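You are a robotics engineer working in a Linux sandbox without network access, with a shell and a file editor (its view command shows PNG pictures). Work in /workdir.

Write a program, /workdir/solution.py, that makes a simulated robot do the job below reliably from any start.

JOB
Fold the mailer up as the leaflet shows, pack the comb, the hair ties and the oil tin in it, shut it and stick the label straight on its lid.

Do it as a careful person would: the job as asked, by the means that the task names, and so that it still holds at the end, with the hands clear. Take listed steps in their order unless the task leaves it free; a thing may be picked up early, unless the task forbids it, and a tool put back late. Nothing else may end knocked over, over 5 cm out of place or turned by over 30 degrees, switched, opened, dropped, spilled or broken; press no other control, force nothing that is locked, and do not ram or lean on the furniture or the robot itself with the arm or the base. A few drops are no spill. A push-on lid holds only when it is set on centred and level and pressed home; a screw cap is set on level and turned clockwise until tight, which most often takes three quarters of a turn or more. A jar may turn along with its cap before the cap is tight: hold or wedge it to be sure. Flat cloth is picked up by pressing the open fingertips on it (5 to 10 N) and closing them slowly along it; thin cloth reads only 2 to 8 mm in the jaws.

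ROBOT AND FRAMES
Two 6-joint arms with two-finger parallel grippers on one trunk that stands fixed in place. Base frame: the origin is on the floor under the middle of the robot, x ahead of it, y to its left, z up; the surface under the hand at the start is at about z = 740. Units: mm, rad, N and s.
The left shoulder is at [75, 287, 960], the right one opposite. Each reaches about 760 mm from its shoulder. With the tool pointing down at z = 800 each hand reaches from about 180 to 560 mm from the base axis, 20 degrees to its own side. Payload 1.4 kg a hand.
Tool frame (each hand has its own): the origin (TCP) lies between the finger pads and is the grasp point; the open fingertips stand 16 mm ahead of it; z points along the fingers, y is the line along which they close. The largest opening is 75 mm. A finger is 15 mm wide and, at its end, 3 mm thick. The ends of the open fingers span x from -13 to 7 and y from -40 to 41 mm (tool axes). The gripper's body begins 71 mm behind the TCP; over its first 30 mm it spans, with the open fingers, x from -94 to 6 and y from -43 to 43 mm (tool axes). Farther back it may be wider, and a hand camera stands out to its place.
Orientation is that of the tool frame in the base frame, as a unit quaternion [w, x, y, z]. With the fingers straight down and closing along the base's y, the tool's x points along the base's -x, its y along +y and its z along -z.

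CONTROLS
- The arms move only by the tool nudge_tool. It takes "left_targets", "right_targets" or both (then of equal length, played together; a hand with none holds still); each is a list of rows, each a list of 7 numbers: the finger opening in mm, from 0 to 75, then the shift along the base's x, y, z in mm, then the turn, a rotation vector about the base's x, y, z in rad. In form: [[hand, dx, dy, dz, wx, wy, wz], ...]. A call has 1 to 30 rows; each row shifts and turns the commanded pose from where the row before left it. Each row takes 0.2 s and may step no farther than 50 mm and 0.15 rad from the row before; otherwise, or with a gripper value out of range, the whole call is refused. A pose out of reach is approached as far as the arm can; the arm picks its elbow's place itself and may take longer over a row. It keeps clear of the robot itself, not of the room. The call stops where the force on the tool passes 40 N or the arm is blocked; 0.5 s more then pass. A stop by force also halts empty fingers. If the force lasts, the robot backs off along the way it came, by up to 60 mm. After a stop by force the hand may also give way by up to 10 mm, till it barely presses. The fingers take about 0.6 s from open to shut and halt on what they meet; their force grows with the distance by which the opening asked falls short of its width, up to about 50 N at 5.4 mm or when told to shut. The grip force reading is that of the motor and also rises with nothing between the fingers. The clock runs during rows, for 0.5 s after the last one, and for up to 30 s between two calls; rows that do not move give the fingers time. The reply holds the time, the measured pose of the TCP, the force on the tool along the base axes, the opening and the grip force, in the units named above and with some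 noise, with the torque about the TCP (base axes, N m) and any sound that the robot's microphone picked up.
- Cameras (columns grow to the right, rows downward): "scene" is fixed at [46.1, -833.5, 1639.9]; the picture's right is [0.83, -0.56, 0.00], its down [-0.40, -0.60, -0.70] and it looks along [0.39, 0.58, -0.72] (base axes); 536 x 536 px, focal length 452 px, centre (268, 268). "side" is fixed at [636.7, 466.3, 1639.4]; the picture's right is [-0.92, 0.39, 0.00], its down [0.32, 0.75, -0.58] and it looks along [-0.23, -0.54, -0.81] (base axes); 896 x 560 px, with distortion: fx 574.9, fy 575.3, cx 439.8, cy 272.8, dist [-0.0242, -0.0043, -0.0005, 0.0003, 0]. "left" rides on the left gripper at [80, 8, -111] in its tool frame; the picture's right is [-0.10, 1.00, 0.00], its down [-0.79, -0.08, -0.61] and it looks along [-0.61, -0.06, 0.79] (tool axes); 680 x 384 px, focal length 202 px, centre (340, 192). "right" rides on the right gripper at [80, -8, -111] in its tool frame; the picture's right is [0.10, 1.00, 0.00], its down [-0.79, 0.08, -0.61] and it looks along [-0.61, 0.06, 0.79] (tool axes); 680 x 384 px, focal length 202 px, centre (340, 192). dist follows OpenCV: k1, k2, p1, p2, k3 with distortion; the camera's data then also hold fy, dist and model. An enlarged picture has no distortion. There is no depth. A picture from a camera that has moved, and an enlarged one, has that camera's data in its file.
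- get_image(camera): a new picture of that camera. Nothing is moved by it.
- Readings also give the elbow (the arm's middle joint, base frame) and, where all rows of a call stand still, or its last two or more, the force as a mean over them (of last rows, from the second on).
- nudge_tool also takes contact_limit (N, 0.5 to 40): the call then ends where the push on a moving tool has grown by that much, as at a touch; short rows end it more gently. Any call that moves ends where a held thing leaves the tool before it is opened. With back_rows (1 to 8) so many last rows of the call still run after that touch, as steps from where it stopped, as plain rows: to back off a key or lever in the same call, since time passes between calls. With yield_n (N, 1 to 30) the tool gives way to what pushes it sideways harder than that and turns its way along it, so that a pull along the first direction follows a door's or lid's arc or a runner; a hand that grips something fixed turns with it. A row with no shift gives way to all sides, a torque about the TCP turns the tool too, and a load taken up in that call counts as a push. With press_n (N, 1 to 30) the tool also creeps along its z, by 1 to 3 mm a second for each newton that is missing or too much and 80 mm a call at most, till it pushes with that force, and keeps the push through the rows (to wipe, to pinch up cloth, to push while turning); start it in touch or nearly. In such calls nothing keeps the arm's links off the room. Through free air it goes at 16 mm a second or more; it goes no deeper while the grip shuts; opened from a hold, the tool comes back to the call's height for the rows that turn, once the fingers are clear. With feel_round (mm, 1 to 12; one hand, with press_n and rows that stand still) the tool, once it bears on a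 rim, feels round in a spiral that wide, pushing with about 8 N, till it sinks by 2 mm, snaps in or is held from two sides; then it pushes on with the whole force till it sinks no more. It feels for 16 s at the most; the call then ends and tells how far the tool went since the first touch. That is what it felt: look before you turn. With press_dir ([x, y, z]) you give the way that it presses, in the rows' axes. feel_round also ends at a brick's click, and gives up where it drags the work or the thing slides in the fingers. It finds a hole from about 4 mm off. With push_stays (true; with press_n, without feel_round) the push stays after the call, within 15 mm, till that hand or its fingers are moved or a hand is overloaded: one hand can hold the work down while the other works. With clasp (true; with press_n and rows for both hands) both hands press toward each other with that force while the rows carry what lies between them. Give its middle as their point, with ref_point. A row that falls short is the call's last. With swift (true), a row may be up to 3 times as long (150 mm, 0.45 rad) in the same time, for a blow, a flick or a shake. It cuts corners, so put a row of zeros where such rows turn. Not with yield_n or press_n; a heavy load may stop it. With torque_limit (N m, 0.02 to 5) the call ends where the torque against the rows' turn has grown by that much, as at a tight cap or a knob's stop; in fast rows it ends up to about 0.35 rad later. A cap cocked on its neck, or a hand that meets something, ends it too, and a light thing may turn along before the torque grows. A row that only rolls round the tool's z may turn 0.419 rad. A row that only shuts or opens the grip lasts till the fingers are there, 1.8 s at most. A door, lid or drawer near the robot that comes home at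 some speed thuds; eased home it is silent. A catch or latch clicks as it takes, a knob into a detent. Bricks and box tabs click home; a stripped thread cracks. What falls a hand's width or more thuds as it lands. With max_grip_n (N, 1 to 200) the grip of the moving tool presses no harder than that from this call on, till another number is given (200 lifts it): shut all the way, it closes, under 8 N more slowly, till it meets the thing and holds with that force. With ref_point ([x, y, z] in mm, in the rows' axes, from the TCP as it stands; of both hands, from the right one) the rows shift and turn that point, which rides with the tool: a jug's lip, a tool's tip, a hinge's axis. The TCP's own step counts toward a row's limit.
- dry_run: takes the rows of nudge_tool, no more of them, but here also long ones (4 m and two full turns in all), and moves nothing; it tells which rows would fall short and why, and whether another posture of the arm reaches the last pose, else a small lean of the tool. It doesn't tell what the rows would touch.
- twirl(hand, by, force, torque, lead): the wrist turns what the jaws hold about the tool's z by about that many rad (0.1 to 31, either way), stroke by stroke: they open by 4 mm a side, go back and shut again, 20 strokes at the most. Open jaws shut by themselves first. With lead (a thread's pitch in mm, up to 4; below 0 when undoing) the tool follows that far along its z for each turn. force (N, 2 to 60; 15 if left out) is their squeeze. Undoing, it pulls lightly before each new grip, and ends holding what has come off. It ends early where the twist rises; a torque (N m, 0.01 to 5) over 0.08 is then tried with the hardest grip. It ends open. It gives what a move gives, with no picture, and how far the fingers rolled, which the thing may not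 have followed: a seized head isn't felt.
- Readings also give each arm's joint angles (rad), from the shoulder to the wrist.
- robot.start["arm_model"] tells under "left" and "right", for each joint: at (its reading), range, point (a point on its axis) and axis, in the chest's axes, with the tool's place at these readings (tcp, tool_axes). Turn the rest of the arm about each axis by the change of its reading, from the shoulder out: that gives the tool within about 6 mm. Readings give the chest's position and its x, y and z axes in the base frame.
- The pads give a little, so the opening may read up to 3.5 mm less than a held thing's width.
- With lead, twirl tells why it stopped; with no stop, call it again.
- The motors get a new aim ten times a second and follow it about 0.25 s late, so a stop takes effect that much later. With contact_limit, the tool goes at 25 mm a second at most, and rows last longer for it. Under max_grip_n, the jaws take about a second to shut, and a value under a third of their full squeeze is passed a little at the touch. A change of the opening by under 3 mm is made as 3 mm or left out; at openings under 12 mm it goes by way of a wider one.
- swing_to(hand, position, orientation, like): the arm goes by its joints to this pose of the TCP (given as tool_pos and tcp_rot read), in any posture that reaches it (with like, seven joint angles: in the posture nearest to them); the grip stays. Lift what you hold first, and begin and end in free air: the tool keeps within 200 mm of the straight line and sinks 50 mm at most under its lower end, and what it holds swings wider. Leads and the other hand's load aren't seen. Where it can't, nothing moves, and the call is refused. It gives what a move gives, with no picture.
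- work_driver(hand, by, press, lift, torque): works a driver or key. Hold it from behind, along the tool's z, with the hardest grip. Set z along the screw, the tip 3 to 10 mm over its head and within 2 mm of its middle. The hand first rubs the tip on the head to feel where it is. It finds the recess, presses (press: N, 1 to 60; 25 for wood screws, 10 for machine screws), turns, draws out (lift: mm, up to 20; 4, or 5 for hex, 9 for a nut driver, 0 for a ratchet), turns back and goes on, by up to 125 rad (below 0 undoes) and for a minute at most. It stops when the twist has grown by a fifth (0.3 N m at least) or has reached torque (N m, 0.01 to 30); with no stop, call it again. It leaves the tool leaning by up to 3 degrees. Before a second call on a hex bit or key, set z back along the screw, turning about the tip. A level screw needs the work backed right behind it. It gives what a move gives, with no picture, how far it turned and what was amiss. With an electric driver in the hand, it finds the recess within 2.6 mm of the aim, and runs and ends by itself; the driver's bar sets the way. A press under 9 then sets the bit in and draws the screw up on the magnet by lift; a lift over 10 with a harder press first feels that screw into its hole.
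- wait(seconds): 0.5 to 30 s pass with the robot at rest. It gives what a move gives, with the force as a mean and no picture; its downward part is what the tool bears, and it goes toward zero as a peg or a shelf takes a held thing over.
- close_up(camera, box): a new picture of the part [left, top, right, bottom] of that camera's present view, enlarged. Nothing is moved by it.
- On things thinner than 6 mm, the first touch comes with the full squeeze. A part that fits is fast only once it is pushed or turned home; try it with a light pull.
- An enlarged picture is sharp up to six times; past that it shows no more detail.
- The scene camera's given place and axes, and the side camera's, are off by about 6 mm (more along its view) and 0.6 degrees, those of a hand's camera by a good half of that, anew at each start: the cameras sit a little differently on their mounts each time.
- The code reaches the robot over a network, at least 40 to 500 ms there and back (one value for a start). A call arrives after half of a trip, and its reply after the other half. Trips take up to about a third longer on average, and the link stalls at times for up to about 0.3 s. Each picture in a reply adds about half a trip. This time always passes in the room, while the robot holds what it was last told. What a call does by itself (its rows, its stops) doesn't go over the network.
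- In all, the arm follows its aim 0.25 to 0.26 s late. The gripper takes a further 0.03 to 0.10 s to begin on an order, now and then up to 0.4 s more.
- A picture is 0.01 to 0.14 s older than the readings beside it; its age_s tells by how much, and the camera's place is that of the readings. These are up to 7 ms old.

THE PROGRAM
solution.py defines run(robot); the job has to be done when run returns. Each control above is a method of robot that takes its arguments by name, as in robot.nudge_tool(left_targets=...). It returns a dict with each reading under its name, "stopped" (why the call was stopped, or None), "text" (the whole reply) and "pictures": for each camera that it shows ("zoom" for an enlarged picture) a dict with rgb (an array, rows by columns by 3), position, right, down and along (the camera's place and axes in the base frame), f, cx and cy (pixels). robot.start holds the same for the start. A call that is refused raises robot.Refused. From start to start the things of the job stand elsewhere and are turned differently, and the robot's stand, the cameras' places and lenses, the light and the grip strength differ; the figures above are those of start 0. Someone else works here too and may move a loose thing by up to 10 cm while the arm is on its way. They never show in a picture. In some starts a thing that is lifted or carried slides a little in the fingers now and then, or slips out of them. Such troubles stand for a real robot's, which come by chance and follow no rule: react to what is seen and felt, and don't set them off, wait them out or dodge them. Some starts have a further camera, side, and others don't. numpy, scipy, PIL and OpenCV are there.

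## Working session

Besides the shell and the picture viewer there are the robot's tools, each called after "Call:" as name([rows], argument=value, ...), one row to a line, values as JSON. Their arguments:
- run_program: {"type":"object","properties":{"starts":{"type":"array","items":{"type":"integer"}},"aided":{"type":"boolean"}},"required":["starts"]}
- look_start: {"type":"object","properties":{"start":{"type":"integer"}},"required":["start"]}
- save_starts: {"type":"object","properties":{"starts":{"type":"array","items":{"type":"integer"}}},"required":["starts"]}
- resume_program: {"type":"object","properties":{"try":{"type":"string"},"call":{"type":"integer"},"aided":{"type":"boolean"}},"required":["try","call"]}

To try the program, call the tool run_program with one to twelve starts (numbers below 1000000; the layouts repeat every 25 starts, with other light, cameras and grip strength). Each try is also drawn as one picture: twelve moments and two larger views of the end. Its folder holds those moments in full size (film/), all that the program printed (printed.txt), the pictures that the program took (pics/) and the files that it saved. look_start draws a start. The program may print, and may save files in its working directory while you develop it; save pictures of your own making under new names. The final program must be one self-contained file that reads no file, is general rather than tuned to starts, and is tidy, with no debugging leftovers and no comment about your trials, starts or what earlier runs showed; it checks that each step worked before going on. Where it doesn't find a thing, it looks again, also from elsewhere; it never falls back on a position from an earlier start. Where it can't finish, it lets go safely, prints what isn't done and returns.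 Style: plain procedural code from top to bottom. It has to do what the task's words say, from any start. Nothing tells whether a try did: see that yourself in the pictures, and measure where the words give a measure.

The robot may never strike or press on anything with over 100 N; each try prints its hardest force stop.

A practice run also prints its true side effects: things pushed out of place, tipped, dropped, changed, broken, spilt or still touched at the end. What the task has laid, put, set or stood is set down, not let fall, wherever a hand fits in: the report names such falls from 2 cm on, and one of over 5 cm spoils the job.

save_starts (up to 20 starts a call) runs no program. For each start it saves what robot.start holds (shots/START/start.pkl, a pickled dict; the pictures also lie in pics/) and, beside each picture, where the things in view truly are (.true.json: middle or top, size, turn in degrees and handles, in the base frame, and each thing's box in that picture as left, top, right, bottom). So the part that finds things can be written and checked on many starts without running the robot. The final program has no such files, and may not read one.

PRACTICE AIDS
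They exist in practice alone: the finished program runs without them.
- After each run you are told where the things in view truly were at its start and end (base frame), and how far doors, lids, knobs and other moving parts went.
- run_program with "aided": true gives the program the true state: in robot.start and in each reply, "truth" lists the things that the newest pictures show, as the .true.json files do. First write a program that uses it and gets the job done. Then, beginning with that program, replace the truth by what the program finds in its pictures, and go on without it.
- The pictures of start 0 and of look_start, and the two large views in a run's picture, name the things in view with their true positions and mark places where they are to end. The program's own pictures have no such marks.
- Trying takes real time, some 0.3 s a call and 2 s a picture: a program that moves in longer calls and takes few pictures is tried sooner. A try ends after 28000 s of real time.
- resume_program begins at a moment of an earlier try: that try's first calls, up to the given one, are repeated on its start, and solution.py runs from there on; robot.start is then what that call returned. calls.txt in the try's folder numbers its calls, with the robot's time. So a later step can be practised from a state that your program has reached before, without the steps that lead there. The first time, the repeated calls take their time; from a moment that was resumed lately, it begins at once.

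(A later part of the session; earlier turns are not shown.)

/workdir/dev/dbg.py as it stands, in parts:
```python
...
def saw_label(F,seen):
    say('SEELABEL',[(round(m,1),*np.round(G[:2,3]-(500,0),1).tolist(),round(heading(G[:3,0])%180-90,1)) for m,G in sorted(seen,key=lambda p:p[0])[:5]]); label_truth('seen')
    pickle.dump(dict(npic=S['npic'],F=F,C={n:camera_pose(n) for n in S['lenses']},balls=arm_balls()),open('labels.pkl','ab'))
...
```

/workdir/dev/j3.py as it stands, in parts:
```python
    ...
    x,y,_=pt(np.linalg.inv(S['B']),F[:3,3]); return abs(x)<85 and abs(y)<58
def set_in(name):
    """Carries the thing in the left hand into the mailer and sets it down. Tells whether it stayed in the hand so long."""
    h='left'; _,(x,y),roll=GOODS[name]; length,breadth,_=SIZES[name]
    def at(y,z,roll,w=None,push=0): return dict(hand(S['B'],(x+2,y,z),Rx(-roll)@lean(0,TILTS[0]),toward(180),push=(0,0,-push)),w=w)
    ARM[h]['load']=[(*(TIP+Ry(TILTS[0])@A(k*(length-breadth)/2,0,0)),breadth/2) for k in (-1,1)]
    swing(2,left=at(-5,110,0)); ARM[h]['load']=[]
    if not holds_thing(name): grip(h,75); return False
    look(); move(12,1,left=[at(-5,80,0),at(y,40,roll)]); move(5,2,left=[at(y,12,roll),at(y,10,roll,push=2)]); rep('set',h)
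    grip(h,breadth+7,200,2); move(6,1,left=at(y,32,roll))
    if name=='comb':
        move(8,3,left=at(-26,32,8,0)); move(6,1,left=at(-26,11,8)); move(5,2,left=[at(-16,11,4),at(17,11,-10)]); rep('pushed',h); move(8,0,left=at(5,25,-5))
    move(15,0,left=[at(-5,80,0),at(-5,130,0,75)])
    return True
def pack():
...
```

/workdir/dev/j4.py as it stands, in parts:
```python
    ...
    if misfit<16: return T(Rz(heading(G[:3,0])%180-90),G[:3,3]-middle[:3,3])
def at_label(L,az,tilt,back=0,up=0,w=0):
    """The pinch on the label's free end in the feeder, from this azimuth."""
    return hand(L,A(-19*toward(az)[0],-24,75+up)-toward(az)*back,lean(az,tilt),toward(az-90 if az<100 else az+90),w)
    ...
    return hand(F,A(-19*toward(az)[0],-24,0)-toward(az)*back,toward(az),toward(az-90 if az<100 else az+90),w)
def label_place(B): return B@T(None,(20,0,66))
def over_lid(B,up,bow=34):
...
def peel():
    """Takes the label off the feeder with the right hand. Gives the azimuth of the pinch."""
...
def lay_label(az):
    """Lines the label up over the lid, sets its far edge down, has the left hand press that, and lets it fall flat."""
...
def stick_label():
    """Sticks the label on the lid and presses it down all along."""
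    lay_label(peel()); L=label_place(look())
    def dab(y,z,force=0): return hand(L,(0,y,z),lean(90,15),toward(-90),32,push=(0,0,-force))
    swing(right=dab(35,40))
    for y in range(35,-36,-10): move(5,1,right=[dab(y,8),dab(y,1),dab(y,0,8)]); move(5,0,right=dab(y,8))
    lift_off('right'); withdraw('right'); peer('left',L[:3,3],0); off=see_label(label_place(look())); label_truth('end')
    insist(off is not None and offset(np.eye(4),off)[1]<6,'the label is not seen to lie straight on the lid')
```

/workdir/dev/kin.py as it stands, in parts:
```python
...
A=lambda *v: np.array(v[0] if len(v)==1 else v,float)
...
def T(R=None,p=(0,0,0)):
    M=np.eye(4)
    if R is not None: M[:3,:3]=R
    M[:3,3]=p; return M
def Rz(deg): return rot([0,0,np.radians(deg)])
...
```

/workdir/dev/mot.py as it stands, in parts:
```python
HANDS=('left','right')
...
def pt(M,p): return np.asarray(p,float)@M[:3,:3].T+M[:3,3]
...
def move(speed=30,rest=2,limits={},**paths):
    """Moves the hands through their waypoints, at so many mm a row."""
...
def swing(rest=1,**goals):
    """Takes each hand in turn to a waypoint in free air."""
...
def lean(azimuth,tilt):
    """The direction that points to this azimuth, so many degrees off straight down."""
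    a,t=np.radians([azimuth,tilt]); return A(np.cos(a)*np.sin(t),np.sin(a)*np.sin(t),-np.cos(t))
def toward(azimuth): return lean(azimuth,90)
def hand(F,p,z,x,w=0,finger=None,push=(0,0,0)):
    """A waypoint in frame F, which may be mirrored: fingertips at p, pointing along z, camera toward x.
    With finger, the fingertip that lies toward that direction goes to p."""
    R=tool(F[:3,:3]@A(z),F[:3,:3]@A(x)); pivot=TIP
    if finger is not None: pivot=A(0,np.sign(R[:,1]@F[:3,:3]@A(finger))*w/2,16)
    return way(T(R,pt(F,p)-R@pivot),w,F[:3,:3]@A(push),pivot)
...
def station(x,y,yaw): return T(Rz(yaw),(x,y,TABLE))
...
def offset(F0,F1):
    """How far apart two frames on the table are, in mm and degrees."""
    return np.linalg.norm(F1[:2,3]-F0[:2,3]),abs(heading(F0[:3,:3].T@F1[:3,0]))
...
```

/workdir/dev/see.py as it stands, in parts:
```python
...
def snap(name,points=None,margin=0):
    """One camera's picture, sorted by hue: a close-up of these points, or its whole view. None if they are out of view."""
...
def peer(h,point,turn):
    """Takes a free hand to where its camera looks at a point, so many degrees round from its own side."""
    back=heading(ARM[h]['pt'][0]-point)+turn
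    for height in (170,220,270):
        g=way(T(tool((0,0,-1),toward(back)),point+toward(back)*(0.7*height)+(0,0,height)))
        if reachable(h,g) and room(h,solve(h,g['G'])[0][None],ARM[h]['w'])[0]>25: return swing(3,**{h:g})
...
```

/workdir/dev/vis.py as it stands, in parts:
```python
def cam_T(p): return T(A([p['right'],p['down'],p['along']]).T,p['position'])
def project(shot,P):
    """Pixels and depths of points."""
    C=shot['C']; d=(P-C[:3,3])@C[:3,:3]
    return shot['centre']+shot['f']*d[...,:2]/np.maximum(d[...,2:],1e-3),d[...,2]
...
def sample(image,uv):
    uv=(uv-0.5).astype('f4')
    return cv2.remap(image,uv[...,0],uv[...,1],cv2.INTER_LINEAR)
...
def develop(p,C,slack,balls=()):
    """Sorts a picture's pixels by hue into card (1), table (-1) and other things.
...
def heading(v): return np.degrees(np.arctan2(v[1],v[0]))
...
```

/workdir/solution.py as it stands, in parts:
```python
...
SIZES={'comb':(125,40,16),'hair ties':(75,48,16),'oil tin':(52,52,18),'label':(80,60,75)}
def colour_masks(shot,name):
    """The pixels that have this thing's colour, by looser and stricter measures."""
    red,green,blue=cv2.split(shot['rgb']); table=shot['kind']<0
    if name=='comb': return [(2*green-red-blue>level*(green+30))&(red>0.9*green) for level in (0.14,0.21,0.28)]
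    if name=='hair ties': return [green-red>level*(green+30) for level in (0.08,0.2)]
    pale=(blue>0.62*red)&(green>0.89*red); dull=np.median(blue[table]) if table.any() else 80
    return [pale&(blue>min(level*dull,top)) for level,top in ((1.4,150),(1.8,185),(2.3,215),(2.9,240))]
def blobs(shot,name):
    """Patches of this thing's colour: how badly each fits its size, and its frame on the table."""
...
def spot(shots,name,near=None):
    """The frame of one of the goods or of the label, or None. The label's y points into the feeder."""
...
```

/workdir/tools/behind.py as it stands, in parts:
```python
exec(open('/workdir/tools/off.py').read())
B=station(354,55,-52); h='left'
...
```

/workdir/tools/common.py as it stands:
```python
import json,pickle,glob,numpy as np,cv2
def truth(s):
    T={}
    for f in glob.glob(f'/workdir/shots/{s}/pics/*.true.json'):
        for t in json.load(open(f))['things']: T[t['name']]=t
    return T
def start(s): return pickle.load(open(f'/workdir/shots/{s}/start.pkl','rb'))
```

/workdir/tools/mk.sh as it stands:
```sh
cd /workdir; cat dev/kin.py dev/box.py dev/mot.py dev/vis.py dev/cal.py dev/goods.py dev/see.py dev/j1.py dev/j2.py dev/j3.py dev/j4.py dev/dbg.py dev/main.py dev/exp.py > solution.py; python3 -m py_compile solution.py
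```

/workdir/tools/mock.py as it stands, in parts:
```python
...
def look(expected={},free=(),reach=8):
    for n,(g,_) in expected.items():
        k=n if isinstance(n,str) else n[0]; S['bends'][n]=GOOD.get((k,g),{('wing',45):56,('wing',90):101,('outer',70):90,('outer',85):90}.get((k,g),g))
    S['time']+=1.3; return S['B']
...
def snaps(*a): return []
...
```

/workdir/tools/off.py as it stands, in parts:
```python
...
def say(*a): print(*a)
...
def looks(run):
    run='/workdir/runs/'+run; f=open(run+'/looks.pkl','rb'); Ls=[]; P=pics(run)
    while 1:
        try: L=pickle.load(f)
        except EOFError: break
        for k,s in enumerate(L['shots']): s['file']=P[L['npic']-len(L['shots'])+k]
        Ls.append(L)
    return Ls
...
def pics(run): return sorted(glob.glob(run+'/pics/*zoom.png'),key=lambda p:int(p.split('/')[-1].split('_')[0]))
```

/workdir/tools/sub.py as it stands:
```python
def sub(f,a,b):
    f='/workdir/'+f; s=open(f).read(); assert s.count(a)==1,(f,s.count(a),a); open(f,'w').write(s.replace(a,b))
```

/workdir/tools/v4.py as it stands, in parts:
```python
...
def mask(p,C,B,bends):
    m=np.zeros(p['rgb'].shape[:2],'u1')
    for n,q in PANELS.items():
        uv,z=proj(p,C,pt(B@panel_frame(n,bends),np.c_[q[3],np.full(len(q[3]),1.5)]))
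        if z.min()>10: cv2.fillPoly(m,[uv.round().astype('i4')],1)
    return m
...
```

View /workdir/view/a.png

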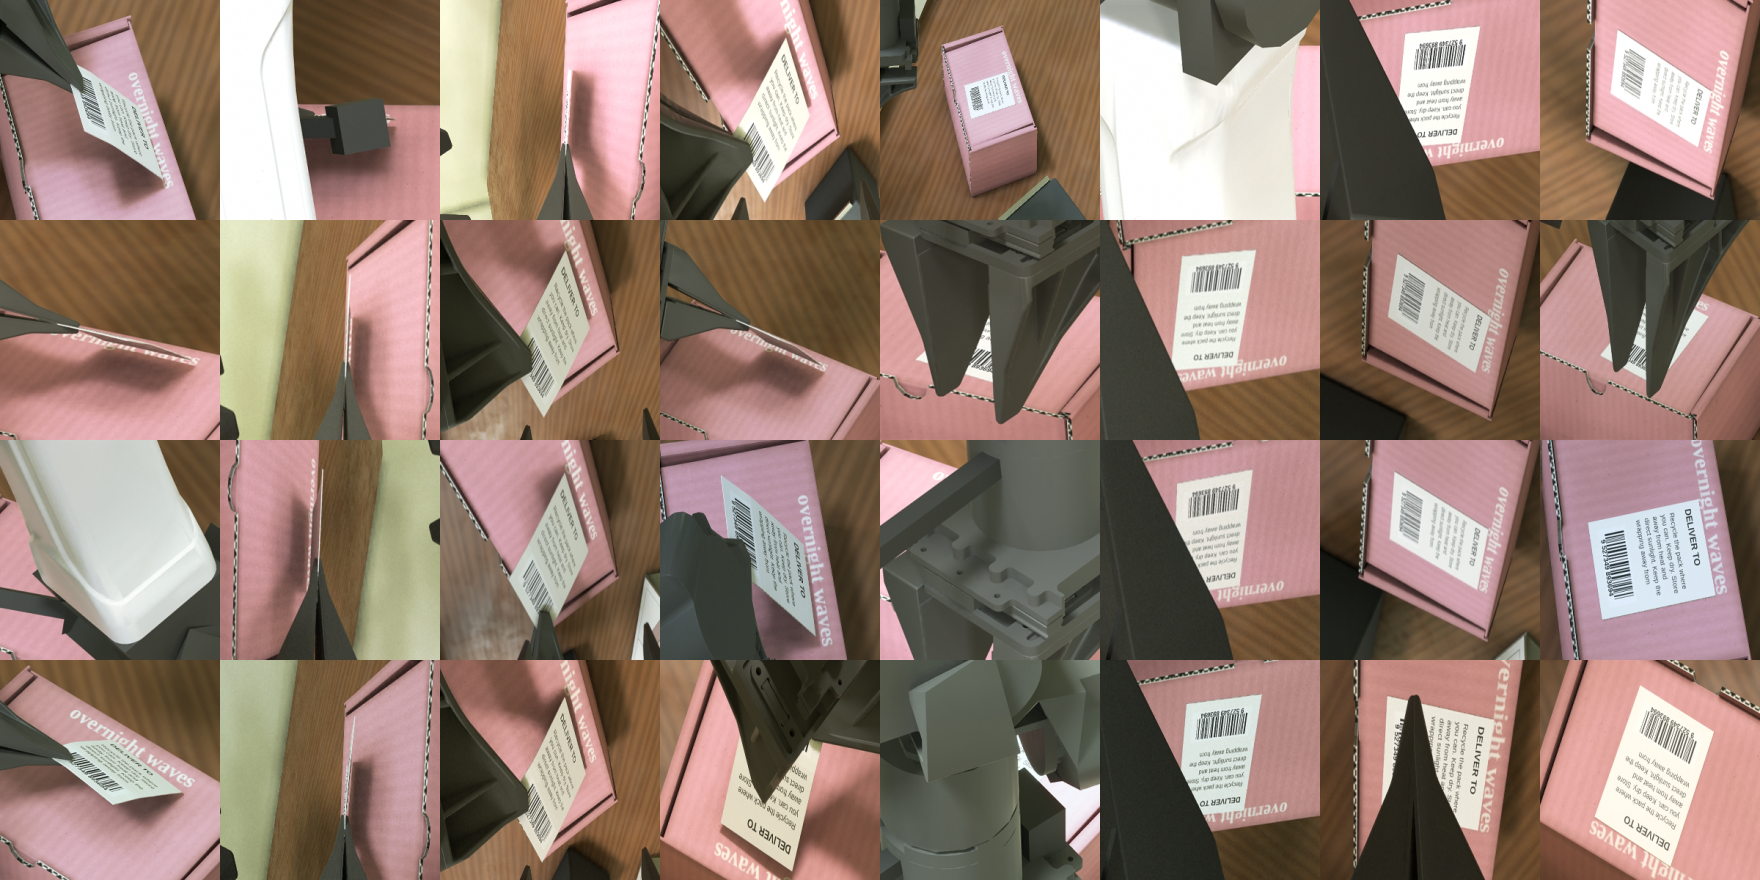

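```bash
cd /workdir && cat > /tmp/l2.py <<'E'
exec(open('/workdir/tools/off.py').read())
import json
def edge_turn(shot,F):
    turn,shift,x=np.meshgrid(np.arange(-14,14.1,.25),np.arange(-12,12,.25),np.linspace(-22,22,23),indexing='ij')
    def pale(out):
        points=pt(F,np.stack([x,shift+x*np.tan(np.radians(turn))+out,0*x],-1).reshape(len(x),-1,3))
        rgb=sample(shot['rgb'],project(shot,points)[0]).reshape(*x.shape,3)
        return np.clip(rgb[...,1]/(rgb[...,0]+1),.6,1.05)
    step=(pale(-.6)-pale(.6)).mean(-1); weight=np.maximum(step-0.85*step.max(),0)
    return np.average(turn[...,0],weights=weight),np.average(shift[...,0],weights=weight),step.max()
for run in ('079_start113','080_start202','080_start206','080_start207'):
    d='/workdir/runs/'+run; f=open(d+'/labels.pkl','rb'); Ls=[]; P=pics(d)
    while 1:
        try: Ls.append(pickle.load(f))
        except EOFError: break
    for L in Ls:
        out=[]; E=L['F']@T(None,(0,40,0)); E=T(Rz(heading(E[:3,0])),E[:3,3])
        for n,p in zip(L['C'],P[L['npic']-4:L['npic']]):
            j=json.load(open(p[:-4]+'.json')); C0=T(A([j['right'],j['down'],j['along']]).T,j['position'])
            if np.linalg.norm(C0[:3,3]-L['C'][n][:3,3])>40: out.append(n+' ?'); continue
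            C=L['C'][n].copy()
            if n not in HANDS: pass
            shot=develop(dict(rgb=cv2.imread(p)[...,::-1],f=j['f'],cx=j['cx'],cy=j['cy']),C,(1,1))
            eye=pt(np.linalg.inv(E),C[:3,3]).round()
            out.append('%s %.1f %.1f s%.2f %s'%(n[:2],*edge_turn(shot,E),eye if n=='left' else ''))
        print(run,out)
E
python3 /tmp/l2.py; ls runs/080_start202/pics | tail -3; cat runs/080_start202/pics/$(ls runs/080_start202/pics | grep json | tail -1)
```

```text
079_start113 ['scene ?', 'right ?', 'left ?', 'side ?']
079_start113 ['scene ?', 'right ?', 'left ?', 'side ?']
079_start113 ['scene ?', 'right ?', 'left ?', 'side ?']
080_start202 ['sc -0.5 -5.5 s0.12 ', 'ri -0.4 -3.6 s0.08 ', 'le -0.8 -4.2 s0.27 [-147.   48.  204.]', 'si -1.2 -2.4 s0.11 ']
080_start202 ['sc -2.3 -3.3 s0.13 ', 'ri -1.3 -2.3 s0.07 ', 'le -3.0 -1.4 s0.27 [-146.   49.  204.]', 'si -3.0 -1.2 s0.12 ']
080_start202 ['sc 4.6 3.3 s0.01 ', 'ri -5.2 -1.1 s0.12 ', 'le -4.0 1.2 s0.21 [-445.   51.  264.]', 'si 1.6 -0.2 s0.02 ']
080_start206 ['sc 5.9 -3.0 s0.02 ', 'ri -1.3 -10.0 s0.05 ', 'le 8.1 -0.4 s0.21 [-147.   46.  212.]', 'si 5.0 -2.7 s0.26 ']
080_start206 ['sc 1.4 -11.9 s0.00 ', 'ri -0.6 9.1 s0.07 ', 'le -2.4 -1.6 s0.24 [-146.   46.  212.]', 'si -1.9 -3.1 s0.28 ']
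080_start206 ['sc 6.8 -10.9 s0.00 ', 'ri 0.4 0.7 s0.06 ', 'le 1.0 1.2 s0.20 [-445.   44.  270.]', 'si 0.8 0.6 s0.25 ']
080_start207 ['sc -7.6 -3.3 s0.17 ', 'ri -7.9 -5.0 s0.07 ', 'le -6.0 -3.4 s0.26 [-143.   39.  215.]', 'si -5.0 -2.1 s0.28 ']
080_start207 ['sc -6.7 -4.4 s0.19 ', 'ri -2.5 -4.0 s0.08 ', 'le -4.4 -3.3 s0.27 [-142.   39.  215.]', 'si -3.1 -1.3 s0.28 ']
080_start207 ['sc -11.6 -11.6 s0.01 ', 'ri -3.3 3.7 s0.08 ', 'le -2.2 -0.5 s0.20 [-194.  -72.  289.]', 'si -1.9 0.0 s0.21 ']
926_zoom.png
927_zoom.json
927_zoom.png
{"position": [-243.3, -1595.6, 1797.9], "right": [0.8903, -0.4553, 0.0], "down": [-0.231, -0.4518, -0.8617], "along": [0.3923, 0.7672, -0.5074], "f": 8957.9, "cx": 1153.7, "cy": 237.0, "age_s": 0.031}
```

```bash
cd /workdir
python3 tools/log.py 080_start207 'MARK putting' 'MARK the front' | cut -c1-170; python3 tools/log.py 080_start207 'MARK packing' 'MARK the wings' | cut -c1-170; cat tools/log.py
```

```text
== 080_start207
68/92 MARK putting the goods aside cpu 7 15:59:46
73/107 FOUND hair ties [485.4 326. ] 46 mis 0.7 err [1 0 0] pic 52
75/116 got hair ties l [-150 317 6] e [-1 0 -1] F [1 0 3] w 47.1 o [3 3 4] B [0 0 0] 
78/122 set hair ties l [-329 257 7] e [0 0 1] F [1 0 3] w 47.1 o [3 3 4] B [0 0 0] 
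84/125 FOUND hair ties [344.9 456.6] 10 mis 0.7 err [0 2 -1] pic 56
89/132 FOUND comb [656.9 283.9] 4 mis 0.8 err [-1 1 180] pic 60
92/142 got comb l [-28 446 8] e [-1 1 1] F [3 5 0] w 39.1 o [4 4 5] B [0 0 0] 
95/148 set comb l [-227 440 6] e [-1 -1 0] F [-1 0 1] w 39.1 o [4 4 5] B [0 0 0] 
101/151 FOUND comb [555.6 456.1] 10 mis 0.7 err [0 -1 179] pic 64
106/157 FOUND oil tin [616.1 35.6] 47 mis 1.2 err [3 4 111] pic 68
111/163 FOUND oil tin [616.1 32.7] 43 mis 1.6 err [5 3 106] pic 72
116/175 got oil tin l [172 284 5] e [-1 -1 -2] F [-4 -2 1] w 51.3 o [4 3 5] B [0 0 0] 
119/184 set oil tin l [-286 337 6] e [-2 1 0] F [-1 -1 4] w 51.3 o [4 3 5] B [0 0 0] 
125/188 FOUND oil tin [435.8 455.8] 86 mis 1.4 err [2 2 114] pic 76
== 080_start207
612/1104 MARK packing cpu 38 16:21:37
617/1108 LOOK60 scrilesi r8 n802 s0.74 b0.8 mv [0 0 0] err [1 0 0] backE+ 83(1)/90
619/1114 wall r [59 -60 40] e [1 0 -2] F [1 -1 4] w 2.6 o [1 -2 3] B [-1 1 0] bw=89 fw=89
621/1120 dragged r [60 -62 40] e [2 -2 -2] F [1 0 3] w 2.6 o [-1 -1 3] B [2 -2 -1] bw=89 fw=89
629/1128 LOOK61 scrilesi r8 n796 s0.79 b0.9 mv [3 -2 0] err [1 -1 0] backE- 80(2)/90
634/1134 FOUND comb [555.7 456.1] 10 mis 0.6 err [-1 -1 179] pic 320
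637/1145 got comb l [-137 443 6] e [0 0 -1] F [0 0 3] w 39.1 o [0 0 -1] B [-1 1 0] bw=89 fw=89 llw=5
646/1161 set l [-4 0 6] e [-6 -3 -4] F [0 0 3] w 39.3 o [-1 -2 0] B [-1 0 0] bw=89 fw=89
651/1171 pushed l [1 14 11] e [-1 -3 0] F [0 1 2] w 0.0 o [-1 -2 0] B [-1 0 0] bw=89 fw=89
653/1175 IN comb [-4 38 180] 751.0 0
659/1184 FOUND hair ties [345. 456.7] 10 mis 0.7 err [0 2 0] pic 328
664/1199 got hair ties l [-294 301 7] e [0 0 0] F [0 1 1] w 0.0 o [-2 -2 -1] B [-1 0 0] fw=89 llw=5
670/1203 FOUND hair ties [372.4 532.7] 9 mis 0.9 err [4 3 0] pic 332
675/1207 FOUND hair ties [368.7 532. ] 9 mis 0.8 err [0 3 0] pic 336
679/1218 got hair ties l [-326 375 8] e [1 1 1] F [0 -3 0] w 47.1 o [-1 -3 0] B [-1 0 0] fw=89 llw=5
686/1228 LOOK63 scrilesi r8 n469 s0.71 b0.9 mv [0 0 0] err [1 0 0] backE+ 81(1)/90
688/1235 set l [28 -15 8] e [-4 -2 -2] F [0 0 6] w 47.1 o [-2 -3 0] B [-1 0 0] bw=89 fw=89
691/1242 IN hair ties [26 -16 -1] 751.0 0
696/1249 FOUND oil tin [432.8 455.3] 108 mis 1.6 err [-1 0 135] pic 344
698/1258 got oil tin l [-229 358 5] e [-1 -2 -2] F [1 -1 3] w 51.3 o [-2 -3 0] B [-1 2 1] bw=89 fw=89 llw=5
704/1266 LOOK64 scrilesi r8 n533 s0.73 b0.9 mv [0 1 0] err [1 -1 -1] backE- 82(1)/90
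706/1273 set l [-45 -17 9] e [-5 -3 -1] F [-1 0 6] w 51.5 o [-2 -4 0] B [-1 1 1] bw=89 fw=89 llw=5
709/1280 IN oil tin [-43 -16 -49] 752.0 0
import sys,glob,re
# usage: log.py run[_startS] [from-regex [to-regex]] ; brief unless a range is given
pat=sys.argv[1]
for d in sorted(glob.glob('/workdir/runs/%s*'%pat)):
    try: L=open(d+'/out.txt').read().split('\n')
    except OSError: continue
    print('==',d.split('/')[-1])
    if len(sys.argv)>2:
        on=False
        for l in L:
            if not on and re.search(sys.argv[2],l): on=True
            elif on and len(sys.argv)>3 and re.search(sys.argv[3],l): break
            if not on or not l: continue
            m=re.search(r'LOOK\d+ \w+ r\d+ n\d+ s(\S+) b\S+ mv \[(.*?)\] err \[(.*?)\] (.*)',l)
            if m and not m[4] and max(abs(int(v)) for v in (m[2]+' '+m[3]).split())<3: continue
            print(re.sub(r' +',' ',re.sub(r'\[ +','[',l))[:210])
    else:
        o=[]
        for l in L:
            m=re.match(r'(\S+) MARK (.*) cpu (\d+)',l)
            if m: o.append('|%s %s'%(m[1],m[2].replace('the ','')[:10]))
            m=re.search(r'^(\S+) LOOK\d+ \w+ r(\d+) n(\d+) s(\S+) b(\S+) mv \[(.*?)\] err \[(.*?)\]',l)
            if m and (max(abs(int(v)) for v in m[7].split())>3 or float(m[4])<.65): o.append('{%s s%s err %s}'%(m[1].split('/')[0],m[4],','.join(m[7].split())))
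            if re.search('FAILED|IK short|STOPPED|LABEL end|out of reach| IN ',l): o.append('{'+re.sub(r' +',' ',l)[:200 if 'FAILED' in l else 60]+'}')
        print(' '.join(o))
```

```bash
cd /workdir && python3 - <<'E'
import sys; sys.path.insert(0,'tools')
from sub import sub
s=open('dev/j4.py').read()
b=s.index('def at_label')
s='''def far_edge(shot,F):
    """How plainly a picture shows the far edge of a label in the frame F, and by how many degrees that edge is turned."""
    level=T(Rz(heading(F[:3,0])),pt(F,(0,40,0)))
    turn,shift,x=np.meshgrid(np.arange(-16,16.1,.25),np.arange(-14,14,.25),np.linspace(-22,22,23),indexing='ij')
    def paleness(out):
        points=pt(level,np.stack([x,shift+x*np.tan(np.radians(turn))+out,0*x],-1).reshape(len(x),-1,3))
        rgb=sample(shot['rgb'],project(shot,points)[0]).reshape(*x.shape,3)
        return np.clip(rgb[...,1]/(rgb[...,0]+1),.6,1.05)
    step=(paleness(-.6)-paleness(.6)).mean(-1)
    return step.max(),np.average(turn[...,0],weights=np.maximum(step-0.85*step.max(),1e-12))
def see_label(F):
    """How the label lies within the plane of the frame F, where it is expected; or None."""
    middle=station(500,0,0); flat=middle@T(None,(0,0,SIZES['label'][2]))@np.linalg.inv(F); shots=snaps(F[:3,3],70)
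    seen=[patch for shot in shots for patch in blobs(dict(shot,C=flat@shot['C']),'label') if offset(middle,patch[1])[0]<30]
    misfit,G=min(seen,key=lambda patch:patch[0],default=(99,None)); saw_label(F,seen)
    shift=G[:3,3]-middle[:3,3] if misfit<16 else np.zeros(3)
    edges={shot['name']:far_edge(shot,F@T(None,(shift[0],0,0))) for shot in shots}; say('EDGES',{n:np.round(e,2).tolist() for n,e in edges.items()})
    plain,turn=edges['left'] if edges.get('left',(0,))[0]>0.14 else max(edges.values())
    if plain>0.14: return T(Rz(turn),shift)
    if misfit<16: return T(Rz(heading(G[:3,0])%180-90),shift)
'''+s[b:]
open('dev/j4.py','w').write(s)
sub('dev/j4.py',"B@T(None,(20,0,66))","B@T(None,(20,-3,66))")
sub('dev/j4.py',"""    lay_label(peel()); L=label_place(look())
    def dab(y,z,force=0): return hand(L,(0,y,z),lean(90,15),toward(-90),32,push=(0,0,-force))
    swing(right=dab(35,40))
""","""    def dab(y,z,force=0): return hand(label_place(S['B']),(0,y,z),lean(90,15),toward(-90),32,push=(0,0,-force))
    lay_label(peel()); look(); swing(2,right=dab(35,40)); look()
""")
sub('dev/j4.py',"peer('left',L[:3,3],0);","peer('left',label_place(S['B'])[:3,3],0);")
sub('dev/dbg.py',"[(round(m,1),*np.round(G[:2,3]-(500,0),1).tolist(),round(heading(G[:3,0])%180-90,1)) for m,G in sorted(seen,key=lambda p:p[0])[:5]]","[np.round([m,*(G[:2,3]-(500,0)),heading(G[:3,0])%180-90],1).tolist() for m,G in sorted(seen,key=lambda p:p[0])[:2]]")
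sub('dev/j3.py',"def set_in(name):",'''def packed(name):
    """Whether the left camera, over the mailer, sees this thing on its floor."""
    length,breadth,height=SIZES[name]; floor=pt(S['B'],np.mgrid[-88:88:2,-58:58:2,height+3:height+4][...,0].transpose(1,2,0))
    shot=snap('left',floor[[0,-1]][:,[0,-1]],20); mask=colour_masks(shot,name)[0]*(1-shot['arms'])
    say('PACKED',name,sample(mask.astype('f4'),project(shot,floor)[0]).sum()*4/length/breadth*100)
    return True
def set_in(name):''')
sub('dev/j3.py',"""    move(15,0,left=[at(-5,80,0),at(-5,130,0,75)])
    return True""","""    move(15,2,left=[at(-5,80,0),at(-5,130,0,75)])
    return packed(name)""")
E
sh tools/mk.sh; echo '{"halt":1}' > opt.json; cat > /tmp/g1.py <<'E'
exec(open('/workdir/tools/off.py').read())
import json
for d in sorted(glob.glob('/workdir/shots/*')):
    st=pickle.load(open(d+'/start.pkl','rb')); tr={t['name']:t for f in glob.glob(d+'/pics/*.true.json') for t in (lambda j:j if isinstance(j,list) else j.get('things',[]))(json.load(open(f)))}
    if 'label' not in tr: continue
    o=[]
    for n,p in st['pictures'].items():
        F=spot([develop(p,cam_T(p),(1,1))],'label')
        if F is not None: o.append('%s %d %d'%(n[:2],np.linalg.norm(F[:2,3]-tr['label']['centre'][:2]),heading(F[:3,0])-tr['label']['yaw']))
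    print(d.split('/')[-1],o,end='; ')
E
python3 /tmp/g1.py; python3 tools/mock.py 'raise_front,raise_back,stick_label' 0 | tail -5
```

```text
0 ['sc 14 0', 'ri 26 0']; 1 ['sc 7 0', 'si 10 0']; 10 ['sc 7 0', 'ri 5 0']; 100 ['sc 8 -1', 'si 23 1']; 101 ['sc 8 0', 'si 4 0']; 102 ['sc 10 0', 'ri 9 4', 'si 5 0']; 103 ['ri 23 -1', 'si 6 0']; 104 ['ri 15 -2', 'si 7 0']; 105 ['sc 9 0', 'ri 12 2', 'si 5 0']; 106 ['sc 6 0', 'si 2 0']; 107 ['sc 17 1', 'ri 15 -1', 'si 5 0']; 108 ['sc 5 0', 'ri 16 1', 'si 1 0']; 109 ['sc 3 0', 'ri 21 0', 'si 7 0']; 11 ['sc 2 0', 'si 20 0']; 110 ['sc 5 0', 'ri 7 1', 'si 5 0']; 111 ['sc 10 0', 'si 18 0']; 112 ['sc 28 1', 'si 18 2']; 113 ['sc 12 0', 'si 10 0']; 114 ['sc 17 0', 'ri 17 1', 'le 21 0', 'si 6 0']; 115 ['sc 22 0', 'le 60 2', 'si 11 0']; 116 ['sc 11 -1', 'ri 18 1', 'si 7 0']; 117 ['sc 12 0', 'ri 34 -4', 'si 3 0']; 12 ['sc 8 1', 'si 5 0']; 123 ['sc 5 1', 'si 2 0']; 124 ['sc 6 0', 'si 10 0']; 13 ['sc 24 0', 'si 11 0']; 14 ['sc 4 0', 'ri 26 2', 'le 19 -1', 'si 10 1']; 15 ['sc 4 0', 'si 2 0']; 16 ['sc 9 0', 'si 3 0']; 17 ['sc 23 1', 'si 12 1']; 18 ['sc 18 0', 'le 48 3', 'si 30 0']; 19 ['sc 11 0', 'ri 11 -3', 'si 15 0']; 2 ['sc 10 0', 'ri 8 4', 'si 12 0']; 20 ['sc 9 0', 'si 7 0']; 21 ['sc 8 0', 'ri 43 3']; 22 ['sc 2 0']; 23 ['sc 12 0', 'si 2 0']; 24 ['sc 4 0', 'si 5 0']; 3 ['sc 9 0']; 4 ['sc 17 0', 'ri 19 -2']; 5 ['sc 12 0', 'ri 7 1', 'si 5 0']; 6 ['sc 10 0', 'ri 11 6', 'si 6 1']; 7 ['sc 18 0']; 8 ['sc 8 0', 'ri 15 1', 'le 46 0', 'si 1 0']; 9 ['sc 10 0', 'ri 19 0', 'si 5 0']; layout 0
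  peel:pinch label       r  j(17, 'r', 4) plat 147 arm 319 link (57, 'r', 'body', 'wing+') block (-7, 'r', 'tip', 'label')
```

Call:
run_program(starts=[210,212,214,215,216,217,218,219,220,221,224,226], aided=true)

```text
start 210: the program ran to its end; ended at 1006 s after 674 calls; force stops 2, the hardest at 40 N; side effects: kit box front is still touched; picture: runs/085_start210/film.png
truly, at the start (base frame, mm): mailer middle [402.0, -47.0, 741.0], turned -71.0 degrees; comb middle [423.0, 330.0, 748.0], turned 163.0 degrees; mailer inside top [406.0, -46.0, 743.0], turned -71.0 degrees; hair ties middle [624.0, 222.0, 748.0], turned -2.0 degrees; oil tin middle [471.0, 206.0, 749.0], turned 54.0 degrees; label middle [477.0, -351.0, 815.0], turned -95.0 degrees; mailer front wall middle [315.0, -76.0, 741.0], turned to 0.0 degrees (shut 90.0, open 0.0); mailer right front ear middle [355.0, -191.0, 741.0], turned to -0.0 degrees (shut 90.0, open 0.0); mailer left front ear middle [278.0, 39.0, 741.0], turned to -0.0 degrees (shut 90.0, open 0.0); mailer right outer wall middle [444.0, -171.0, 741.0], turned to -0.0 degrees (shut 90.0, open 0.0); mailer left outer wall middle [360.0, 77.0, 741.0], turned to -0.0 degrees (shut 90.0, open 0.0); mailer right wall top middle [455.0, -205.0, 741.0], turned to 0.0 degrees (shut 90.0, open 0.0); mailer back wall middle [489.0, -18.0, 741.0], turned to -0.0 degrees (shut 90.0, open 0.0); mailer left wall top middle [348.0, 111.0, 741.0], turned to 0.0 degrees (shut 90.0, open 0.0); mailer right inner wall middle [466.0, -238.0, 741.0], turned to 0.0 degrees (shut 90.0, open 0.0); mailer right back ear middle [526.0, -133.0, 741.0], turned to 0.0 degrees (shut 90.0, open 0.0)
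truly, at the end (base frame, mm): mailer middle [353.0, -64.0, 742.0], turned -86.0 degrees; comb middle [390.0, -51.0, 751.0], turned 94.0 degrees; mailer inside top [357.0, -63.0, 743.0], turned -86.0 degrees; hair ties middle [338.0, -88.0, 751.0], turned -86.0 degrees; oil tin middle [332.0, -19.0, 752.0], turned -33.0 degrees; label middle [477.0, -351.0, 815.0], turned -95.0 degrees; mailer right front ear middle [328.0, -161.0, 773.0], turned to 89.5 degrees (shut 90.0, open 0.0); mailer front wall middle [294.0, -68.0, 774.0], turned to 89.3 degrees (shut 90.0, open 0.0); mailer right wall top middle [360.0, -159.0, 807.0], turned to 92.5 degrees (shut 90.0, open 0.0); mailer right inner wall middle [360.0, -155.0, 774.0], turned to 86.9 degrees (shut 90.0, open 0.0); mailer right outer wall middle [361.0, -162.0, 774.0], turned to 89.6 degrees (shut 90.0, open 0.0); mailer left lid wing middle [384.0, 39.0, 865.0], turned to 57.2 degrees (shut 90.0, open 0.0); mailer right back ear middle [393.0, -156.0, 773.0], turned to 89.5 degrees (shut 90.0, open 0.0); mailer left wall top middle [346.0, 31.0, 807.0], turned to 92.9 degrees (shut 90.0, open 0.0); mailer back wall middle [412.0, -59.0, 775.0], turned to 90.4 degrees (shut 90.0, open 0.0); mailer right lid wing middle [420.0, -170.0, 865.0], turned to 0.8 degrees (shut 90.0, open 0.0)
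truly, parts that move: mailer front wall turns from 90 (shut) to 0 (open) degrees: 0 at the start, 0 to 149.6 on the way, 89.3 at the end; mailer right front ear turns from 90 (shut) to 0 (open) degrees: -0 at the start, -32.9 to 149.9 on the way, 89.5 at the end; mailer left front ear turns from 90 (shut) to 0 (open) degrees: -0 at the start, -32.9 to 153.6 on the way, 89.5 at the end; mailer right outer wall turns from 90 (shut) to 0 (open) degrees: -0 at the start, -0 to 90.4 on the way, 89.6 at the end; mailer left outer wall turns from 90 (shut) to 0 (open) degrees: -0 at the start, -0 to 90.4 on the way, 89.6 at the end; mailer right wall top turns from 90 (shut) to 0 (open) degrees: 0 at the start, -0.7 to 99.6 on the way, 92.5 at the end; mailer back wall turns from 90 (shut) to 0 (open) degrees: -0 at the start, -0.1 to 148 on the way, 90.4 at the end; mailer left wall top turns from 90 (shut) to 0 (open) degrees: 0 at the start, -0.1 to 99.8 on the way, 92.9 at the end

start 212: the program ran to its end; ended at 1496 s after 916 calls; force stops 1, the hardest at 40 N; side effects: none; picture: runs/085_start212/film.png
truly, at the start (base frame, mm): mailer middle [279.0, 59.0, 741.0], turned -102.0 degrees; comb middle [674.0, 303.0, 748.0], turned 72.0 degrees; mailer inside top [283.0, 58.0, 743.0], turned -102.0 degrees; hair ties middle [432.0, 342.0, 748.0], turned -11.0 degrees; oil tin middle [653.0, 105.0, 749.0], turned 38.0 degrees; label middle [524.0, -232.0, 815.0], turned -83.0 degrees; mailer right outer wall middle [253.0, -70.0, 741.0], turned to -0.0 degrees (shut 90.0, open 0.0); mailer left inner wall middle [319.0, 257.0, 741.0], turned to 0.0 degrees (shut 90.0, open 0.0); mailer right wall top middle [246.0, -105.0, 741.0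], turned to 0.0 degrees (shut 90.0, open 0.0); mailer left wall top middle [312.0, 222.0, 741.0], turned to 0.0 degrees (shut 90.0, open 0.0); mailer right back ear middle [343.0, -78.0, 741.0], turned to 0.0 degrees (shut 90.0, open 0.0); mailer right inner wall middle [239.0, -139.0, 741.0], turned to 0.0 degrees (shut 90.0, open 0.0); mailer left outer wall middle [305.0, 187.0, 741.0], turned to -0.0 degrees (shut 90.0, open 0.0); mailer right front ear middle [166.0, -42.0, 741.0], turned to -0.0 degrees (shut 90.0, open 0.0); mailer left back ear middle [391.0, 160.0, 741.0], turned to 0.0 degrees (shut 90.0, open 0.0); mailer back wall middle [369.0, 40.0, 741.0], turned to -0.0 degrees (shut 90.0, open 0.0)
truly, at the end (base frame, mm): mailer middle [423.0, -27.0, 741.0], turned -64.0 degrees; comb middle [455.0, -14.0, 751.0], turned -65.0 degrees; mailer inside top [427.0, -25.0, 743.0], turned -64.0 degrees; hair ties middle [415.0, -58.0, 751.0], turned -64.0 degrees; oil tin middle [386.0, 7.0, 752.0], turned -20.0 degrees; label middle [426.0, -42.0, 806.0], turned -63.0 degrees; mailer right front ear middle [434.0, -127.0, 773.0], turned to 89.5 degrees (shut 90.0, open 0.0); mailer right wall top middle [464.0, -113.0, 806.0], turned to 93.9 degrees (shut 90.0, open 0.0); mailer left wall top middle [382.0, 59.0, 806.0], turned to 92.3 degrees (shut 90.0, open 0.0); mailer left outer wall middle [381.0, 62.0, 774.0], turned to 89.6 degrees (shut 90.0, open 0.0); mailer left back ear middle [411.0, 72.0, 772.0], turned to 89.5 degrees (shut 90.0, open 0.0); mailer right outer wall middle [466.0, -116.0, 774.0], turned to 89.6 degrees (shut 90.0, open 0.0); mailer right lid wing middle [461.0, -104.0, 780.0], turned to 93.8 degrees (shut 90.0, open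 0.0); mailer right inner wall middle [463.0, -110.0, 774.0], turned to 85.4 degrees (shut 90.0, open 0.0); mailer front wall middle [369.0, -53.0, 774.0], turned to 89.3 degrees (shut 90.0, open 0.0); mailer left inner wall middle [384.0, 55.0, 774.0], turned to 87.0 degrees (shut 90.0, open 0.0)
truly, parts that move: mailer right outer wall turns from 90 (shut) to 0 (open) degrees: -0 at the start, -0 to 90.4 on the way, 89.6 at the end; mailer left inner wall turns from 90 (shut) to 0 (open) degrees: 0 at the start, 0 to 105.6 on the way, 87 at the end; mailer right wall top turns from 90 (shut) to 0 (open) degrees: 0 at the start, -0.3 to 99.5 on the way, 93.9 at the end; mailer left wall top turns from 90 (shut) to 0 (open) degrees: 0 at the start, 0 to 99.8 on the way, 92.3 at the end; mailer right back ear turns from 90 (shut) to 0 (open) degrees: 0 at the start, -27.8 to 146.6 on the way, 89.5 at the end; mailer right inner wall turns from 90 (shut) to 0 (open) degrees: 0 at the start, -0.1 to 106.1 on the way, 85.4 at the end; mailer left outer wall turns from 90 (shut) to 0 (open) degrees: -0 at the start, -0 to 90.4 on the way, 89.6 at the end; mailer right front ear turns from 90 (shut) to 0 (open) degrees: -0 at the start, -28.3 to 152.1 on the way, 89.5 at the end

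start 214: the program ran to its end; ended at 1119 s after 731 calls; force stops 0; side effects: none; picture: runs/085_start214/film.png
truly, at the start (base frame, mm): mailer middle [306.0, -66.0, 741.0], turned -80.0 degrees; comb middle [592.0, 216.0, 748.0], turned 172.0 degrees; mailer inside top [310.0, -65.0, 743.0], turned -80.0 degrees; hair ties middle [472.0, 206.0, 748.0], turned 88.0 degrees; oil tin middle [341.0, 245.0, 749.0], turned -24.0 degrees; label middle [482.0, -284.0, 815.0], turned -115.0 degrees; mailer left inner wall middle [272.0, 133.0, 741.0], turned to 0.0 degrees (shut 90.0, open 0.0); mailer back wall middle [397.0, -50.0, 741.0], turned to -0.0 degrees (shut 90.0, open 0.0); mailer left wall top middle [278.0, 99.0, 741.0], turned to 0.0 degrees (shut 90.0, open 0.0); mailer front wall middle [216.0, -81.0, 741.0], turned to 0.0 degrees (shut 90.0, open 0.0); mailer right outer wall middle [329.0, -195.0, 741.0], turned to -0.0 degrees (shut 90.0, open 0.0); mailer left outer wall middle [284.0, 63.0, 741.0], turned to -0.0 degrees (shut 90.0, open 0.0); mailer right back ear middle [416.0, -170.0, 741.0], turned to 0.0 degrees (shut 90.0, open 0.0); mailer right front ear middle [238.0, -201.0, 741.0], turned to -0.0 degrees (shut 90.0, open 0.0); mailer right wall top middle [335.0, -230.0, 741.0], turned to 0.0 degrees (shut 90.0, open 0.0); mailer left back ear middle [374.0, 69.0, 741.0], turned to 0.0 degrees (shut 90.0, open 0.0)
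truly, at the end (base frame, mm): mailer middle [396.0, 80.0, 800.0], turned -42.0 degrees; comb middle [379.0, 66.0, 748.0], turned 137.0 degrees; mailer inside top [397.0, 82.0, 797.0], turned -42.0 degrees; hair ties middle [365.0, 3.0, 748.0], turned 137.0 degrees; oil tin middle [314.0, 52.0, 749.0], turned -68.0 degrees; label middle [482.0, -284.0, 815.0], turned -115.0 degrees; mailer left front ear middle [346.0, 168.0, 834.0], turned to 89.5 degrees (shut 90.0, open 0.0); mailer front wall middle [417.0, 104.0, 860.0], turned to 89.4 degrees (shut 90.0, open 0.0); mailer left inner wall middle [350.0, 166.0, 801.0], turned to 86.2 degrees (shut 90.0, open 0.0); mailer left outer wall middle [345.0, 171.0, 801.0], turned to 89.6 degrees (shut 90.0, open 0.0); mailer left wall top middle [369.0, 192.0, 801.0], turned to 93.1 degrees (shut 90.0, open 0.0); mailer left back ear middle [346.0, 168.0, 768.0], turned to 89.5 degrees (shut 90.0, open 0.0); mailer left lid wing middle [396.0, 246.0, 742.0], turned to 0.1 degrees (shut 90.0, open 0.0); mailer right front ear middle [487.0, 40.0, 834.0], turned to 89.5 degrees (shut 90.0, open 0.0); mailer back wall middle [418.0, 105.0, 741.0], turned to 89.7 degrees (shut 90.0, open 0.0); mailer right inner wall middle [485.0, 43.0, 801.0], turned to 89.7 degrees (shut 90.0, open 0.0)
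truly, parts that move: mailer left inner wall turns from 90 (shut) to 0 (open) degrees: 0 at the start, -0.1 to 100.9 on the way, 86.2 at the end; mailer back wall turns from 90 (shut) to 0 (open) degrees: -0 at the start, -0.1 to 148 on the way, 89.7 at the end; mailer left wall top turns from 90 (shut) to 0 (open) degrees: 0 at the start, 0 to 99.3 on the way, 93.1 at the end; mailer front wall turns from 90 (shut) to 0 (open) degrees: 0 at the start, 0 to 149 on the way, 89.4 at the end; mailer right outer wall turns from 90 (shut) to 0 (open) degrees: -0 at the start, -0 to 90.4 on the way, 89.6 at the end; mailer left outer wall turns from 90 (shut) to 0 (open) degrees: -0 at the start, -0 to 90.4 on the way, 89.6 at the end; mailer right back ear turns from 90 (shut) to 0 (open) degrees: 0 at the start, -27.8 to 147.3 on the way, 89.5 at the end; mailer right front ear turns from 90 (shut) to 0 (open) degrees: -0 at the start, -30.4 to 150.4 on the way, 89.5 at the end

start 215: the program ran to its end; ended at 1561 s after 856 calls; force stops 1, the hardest at 40 N; side effects: none; picture: runs/085_start215/film.png
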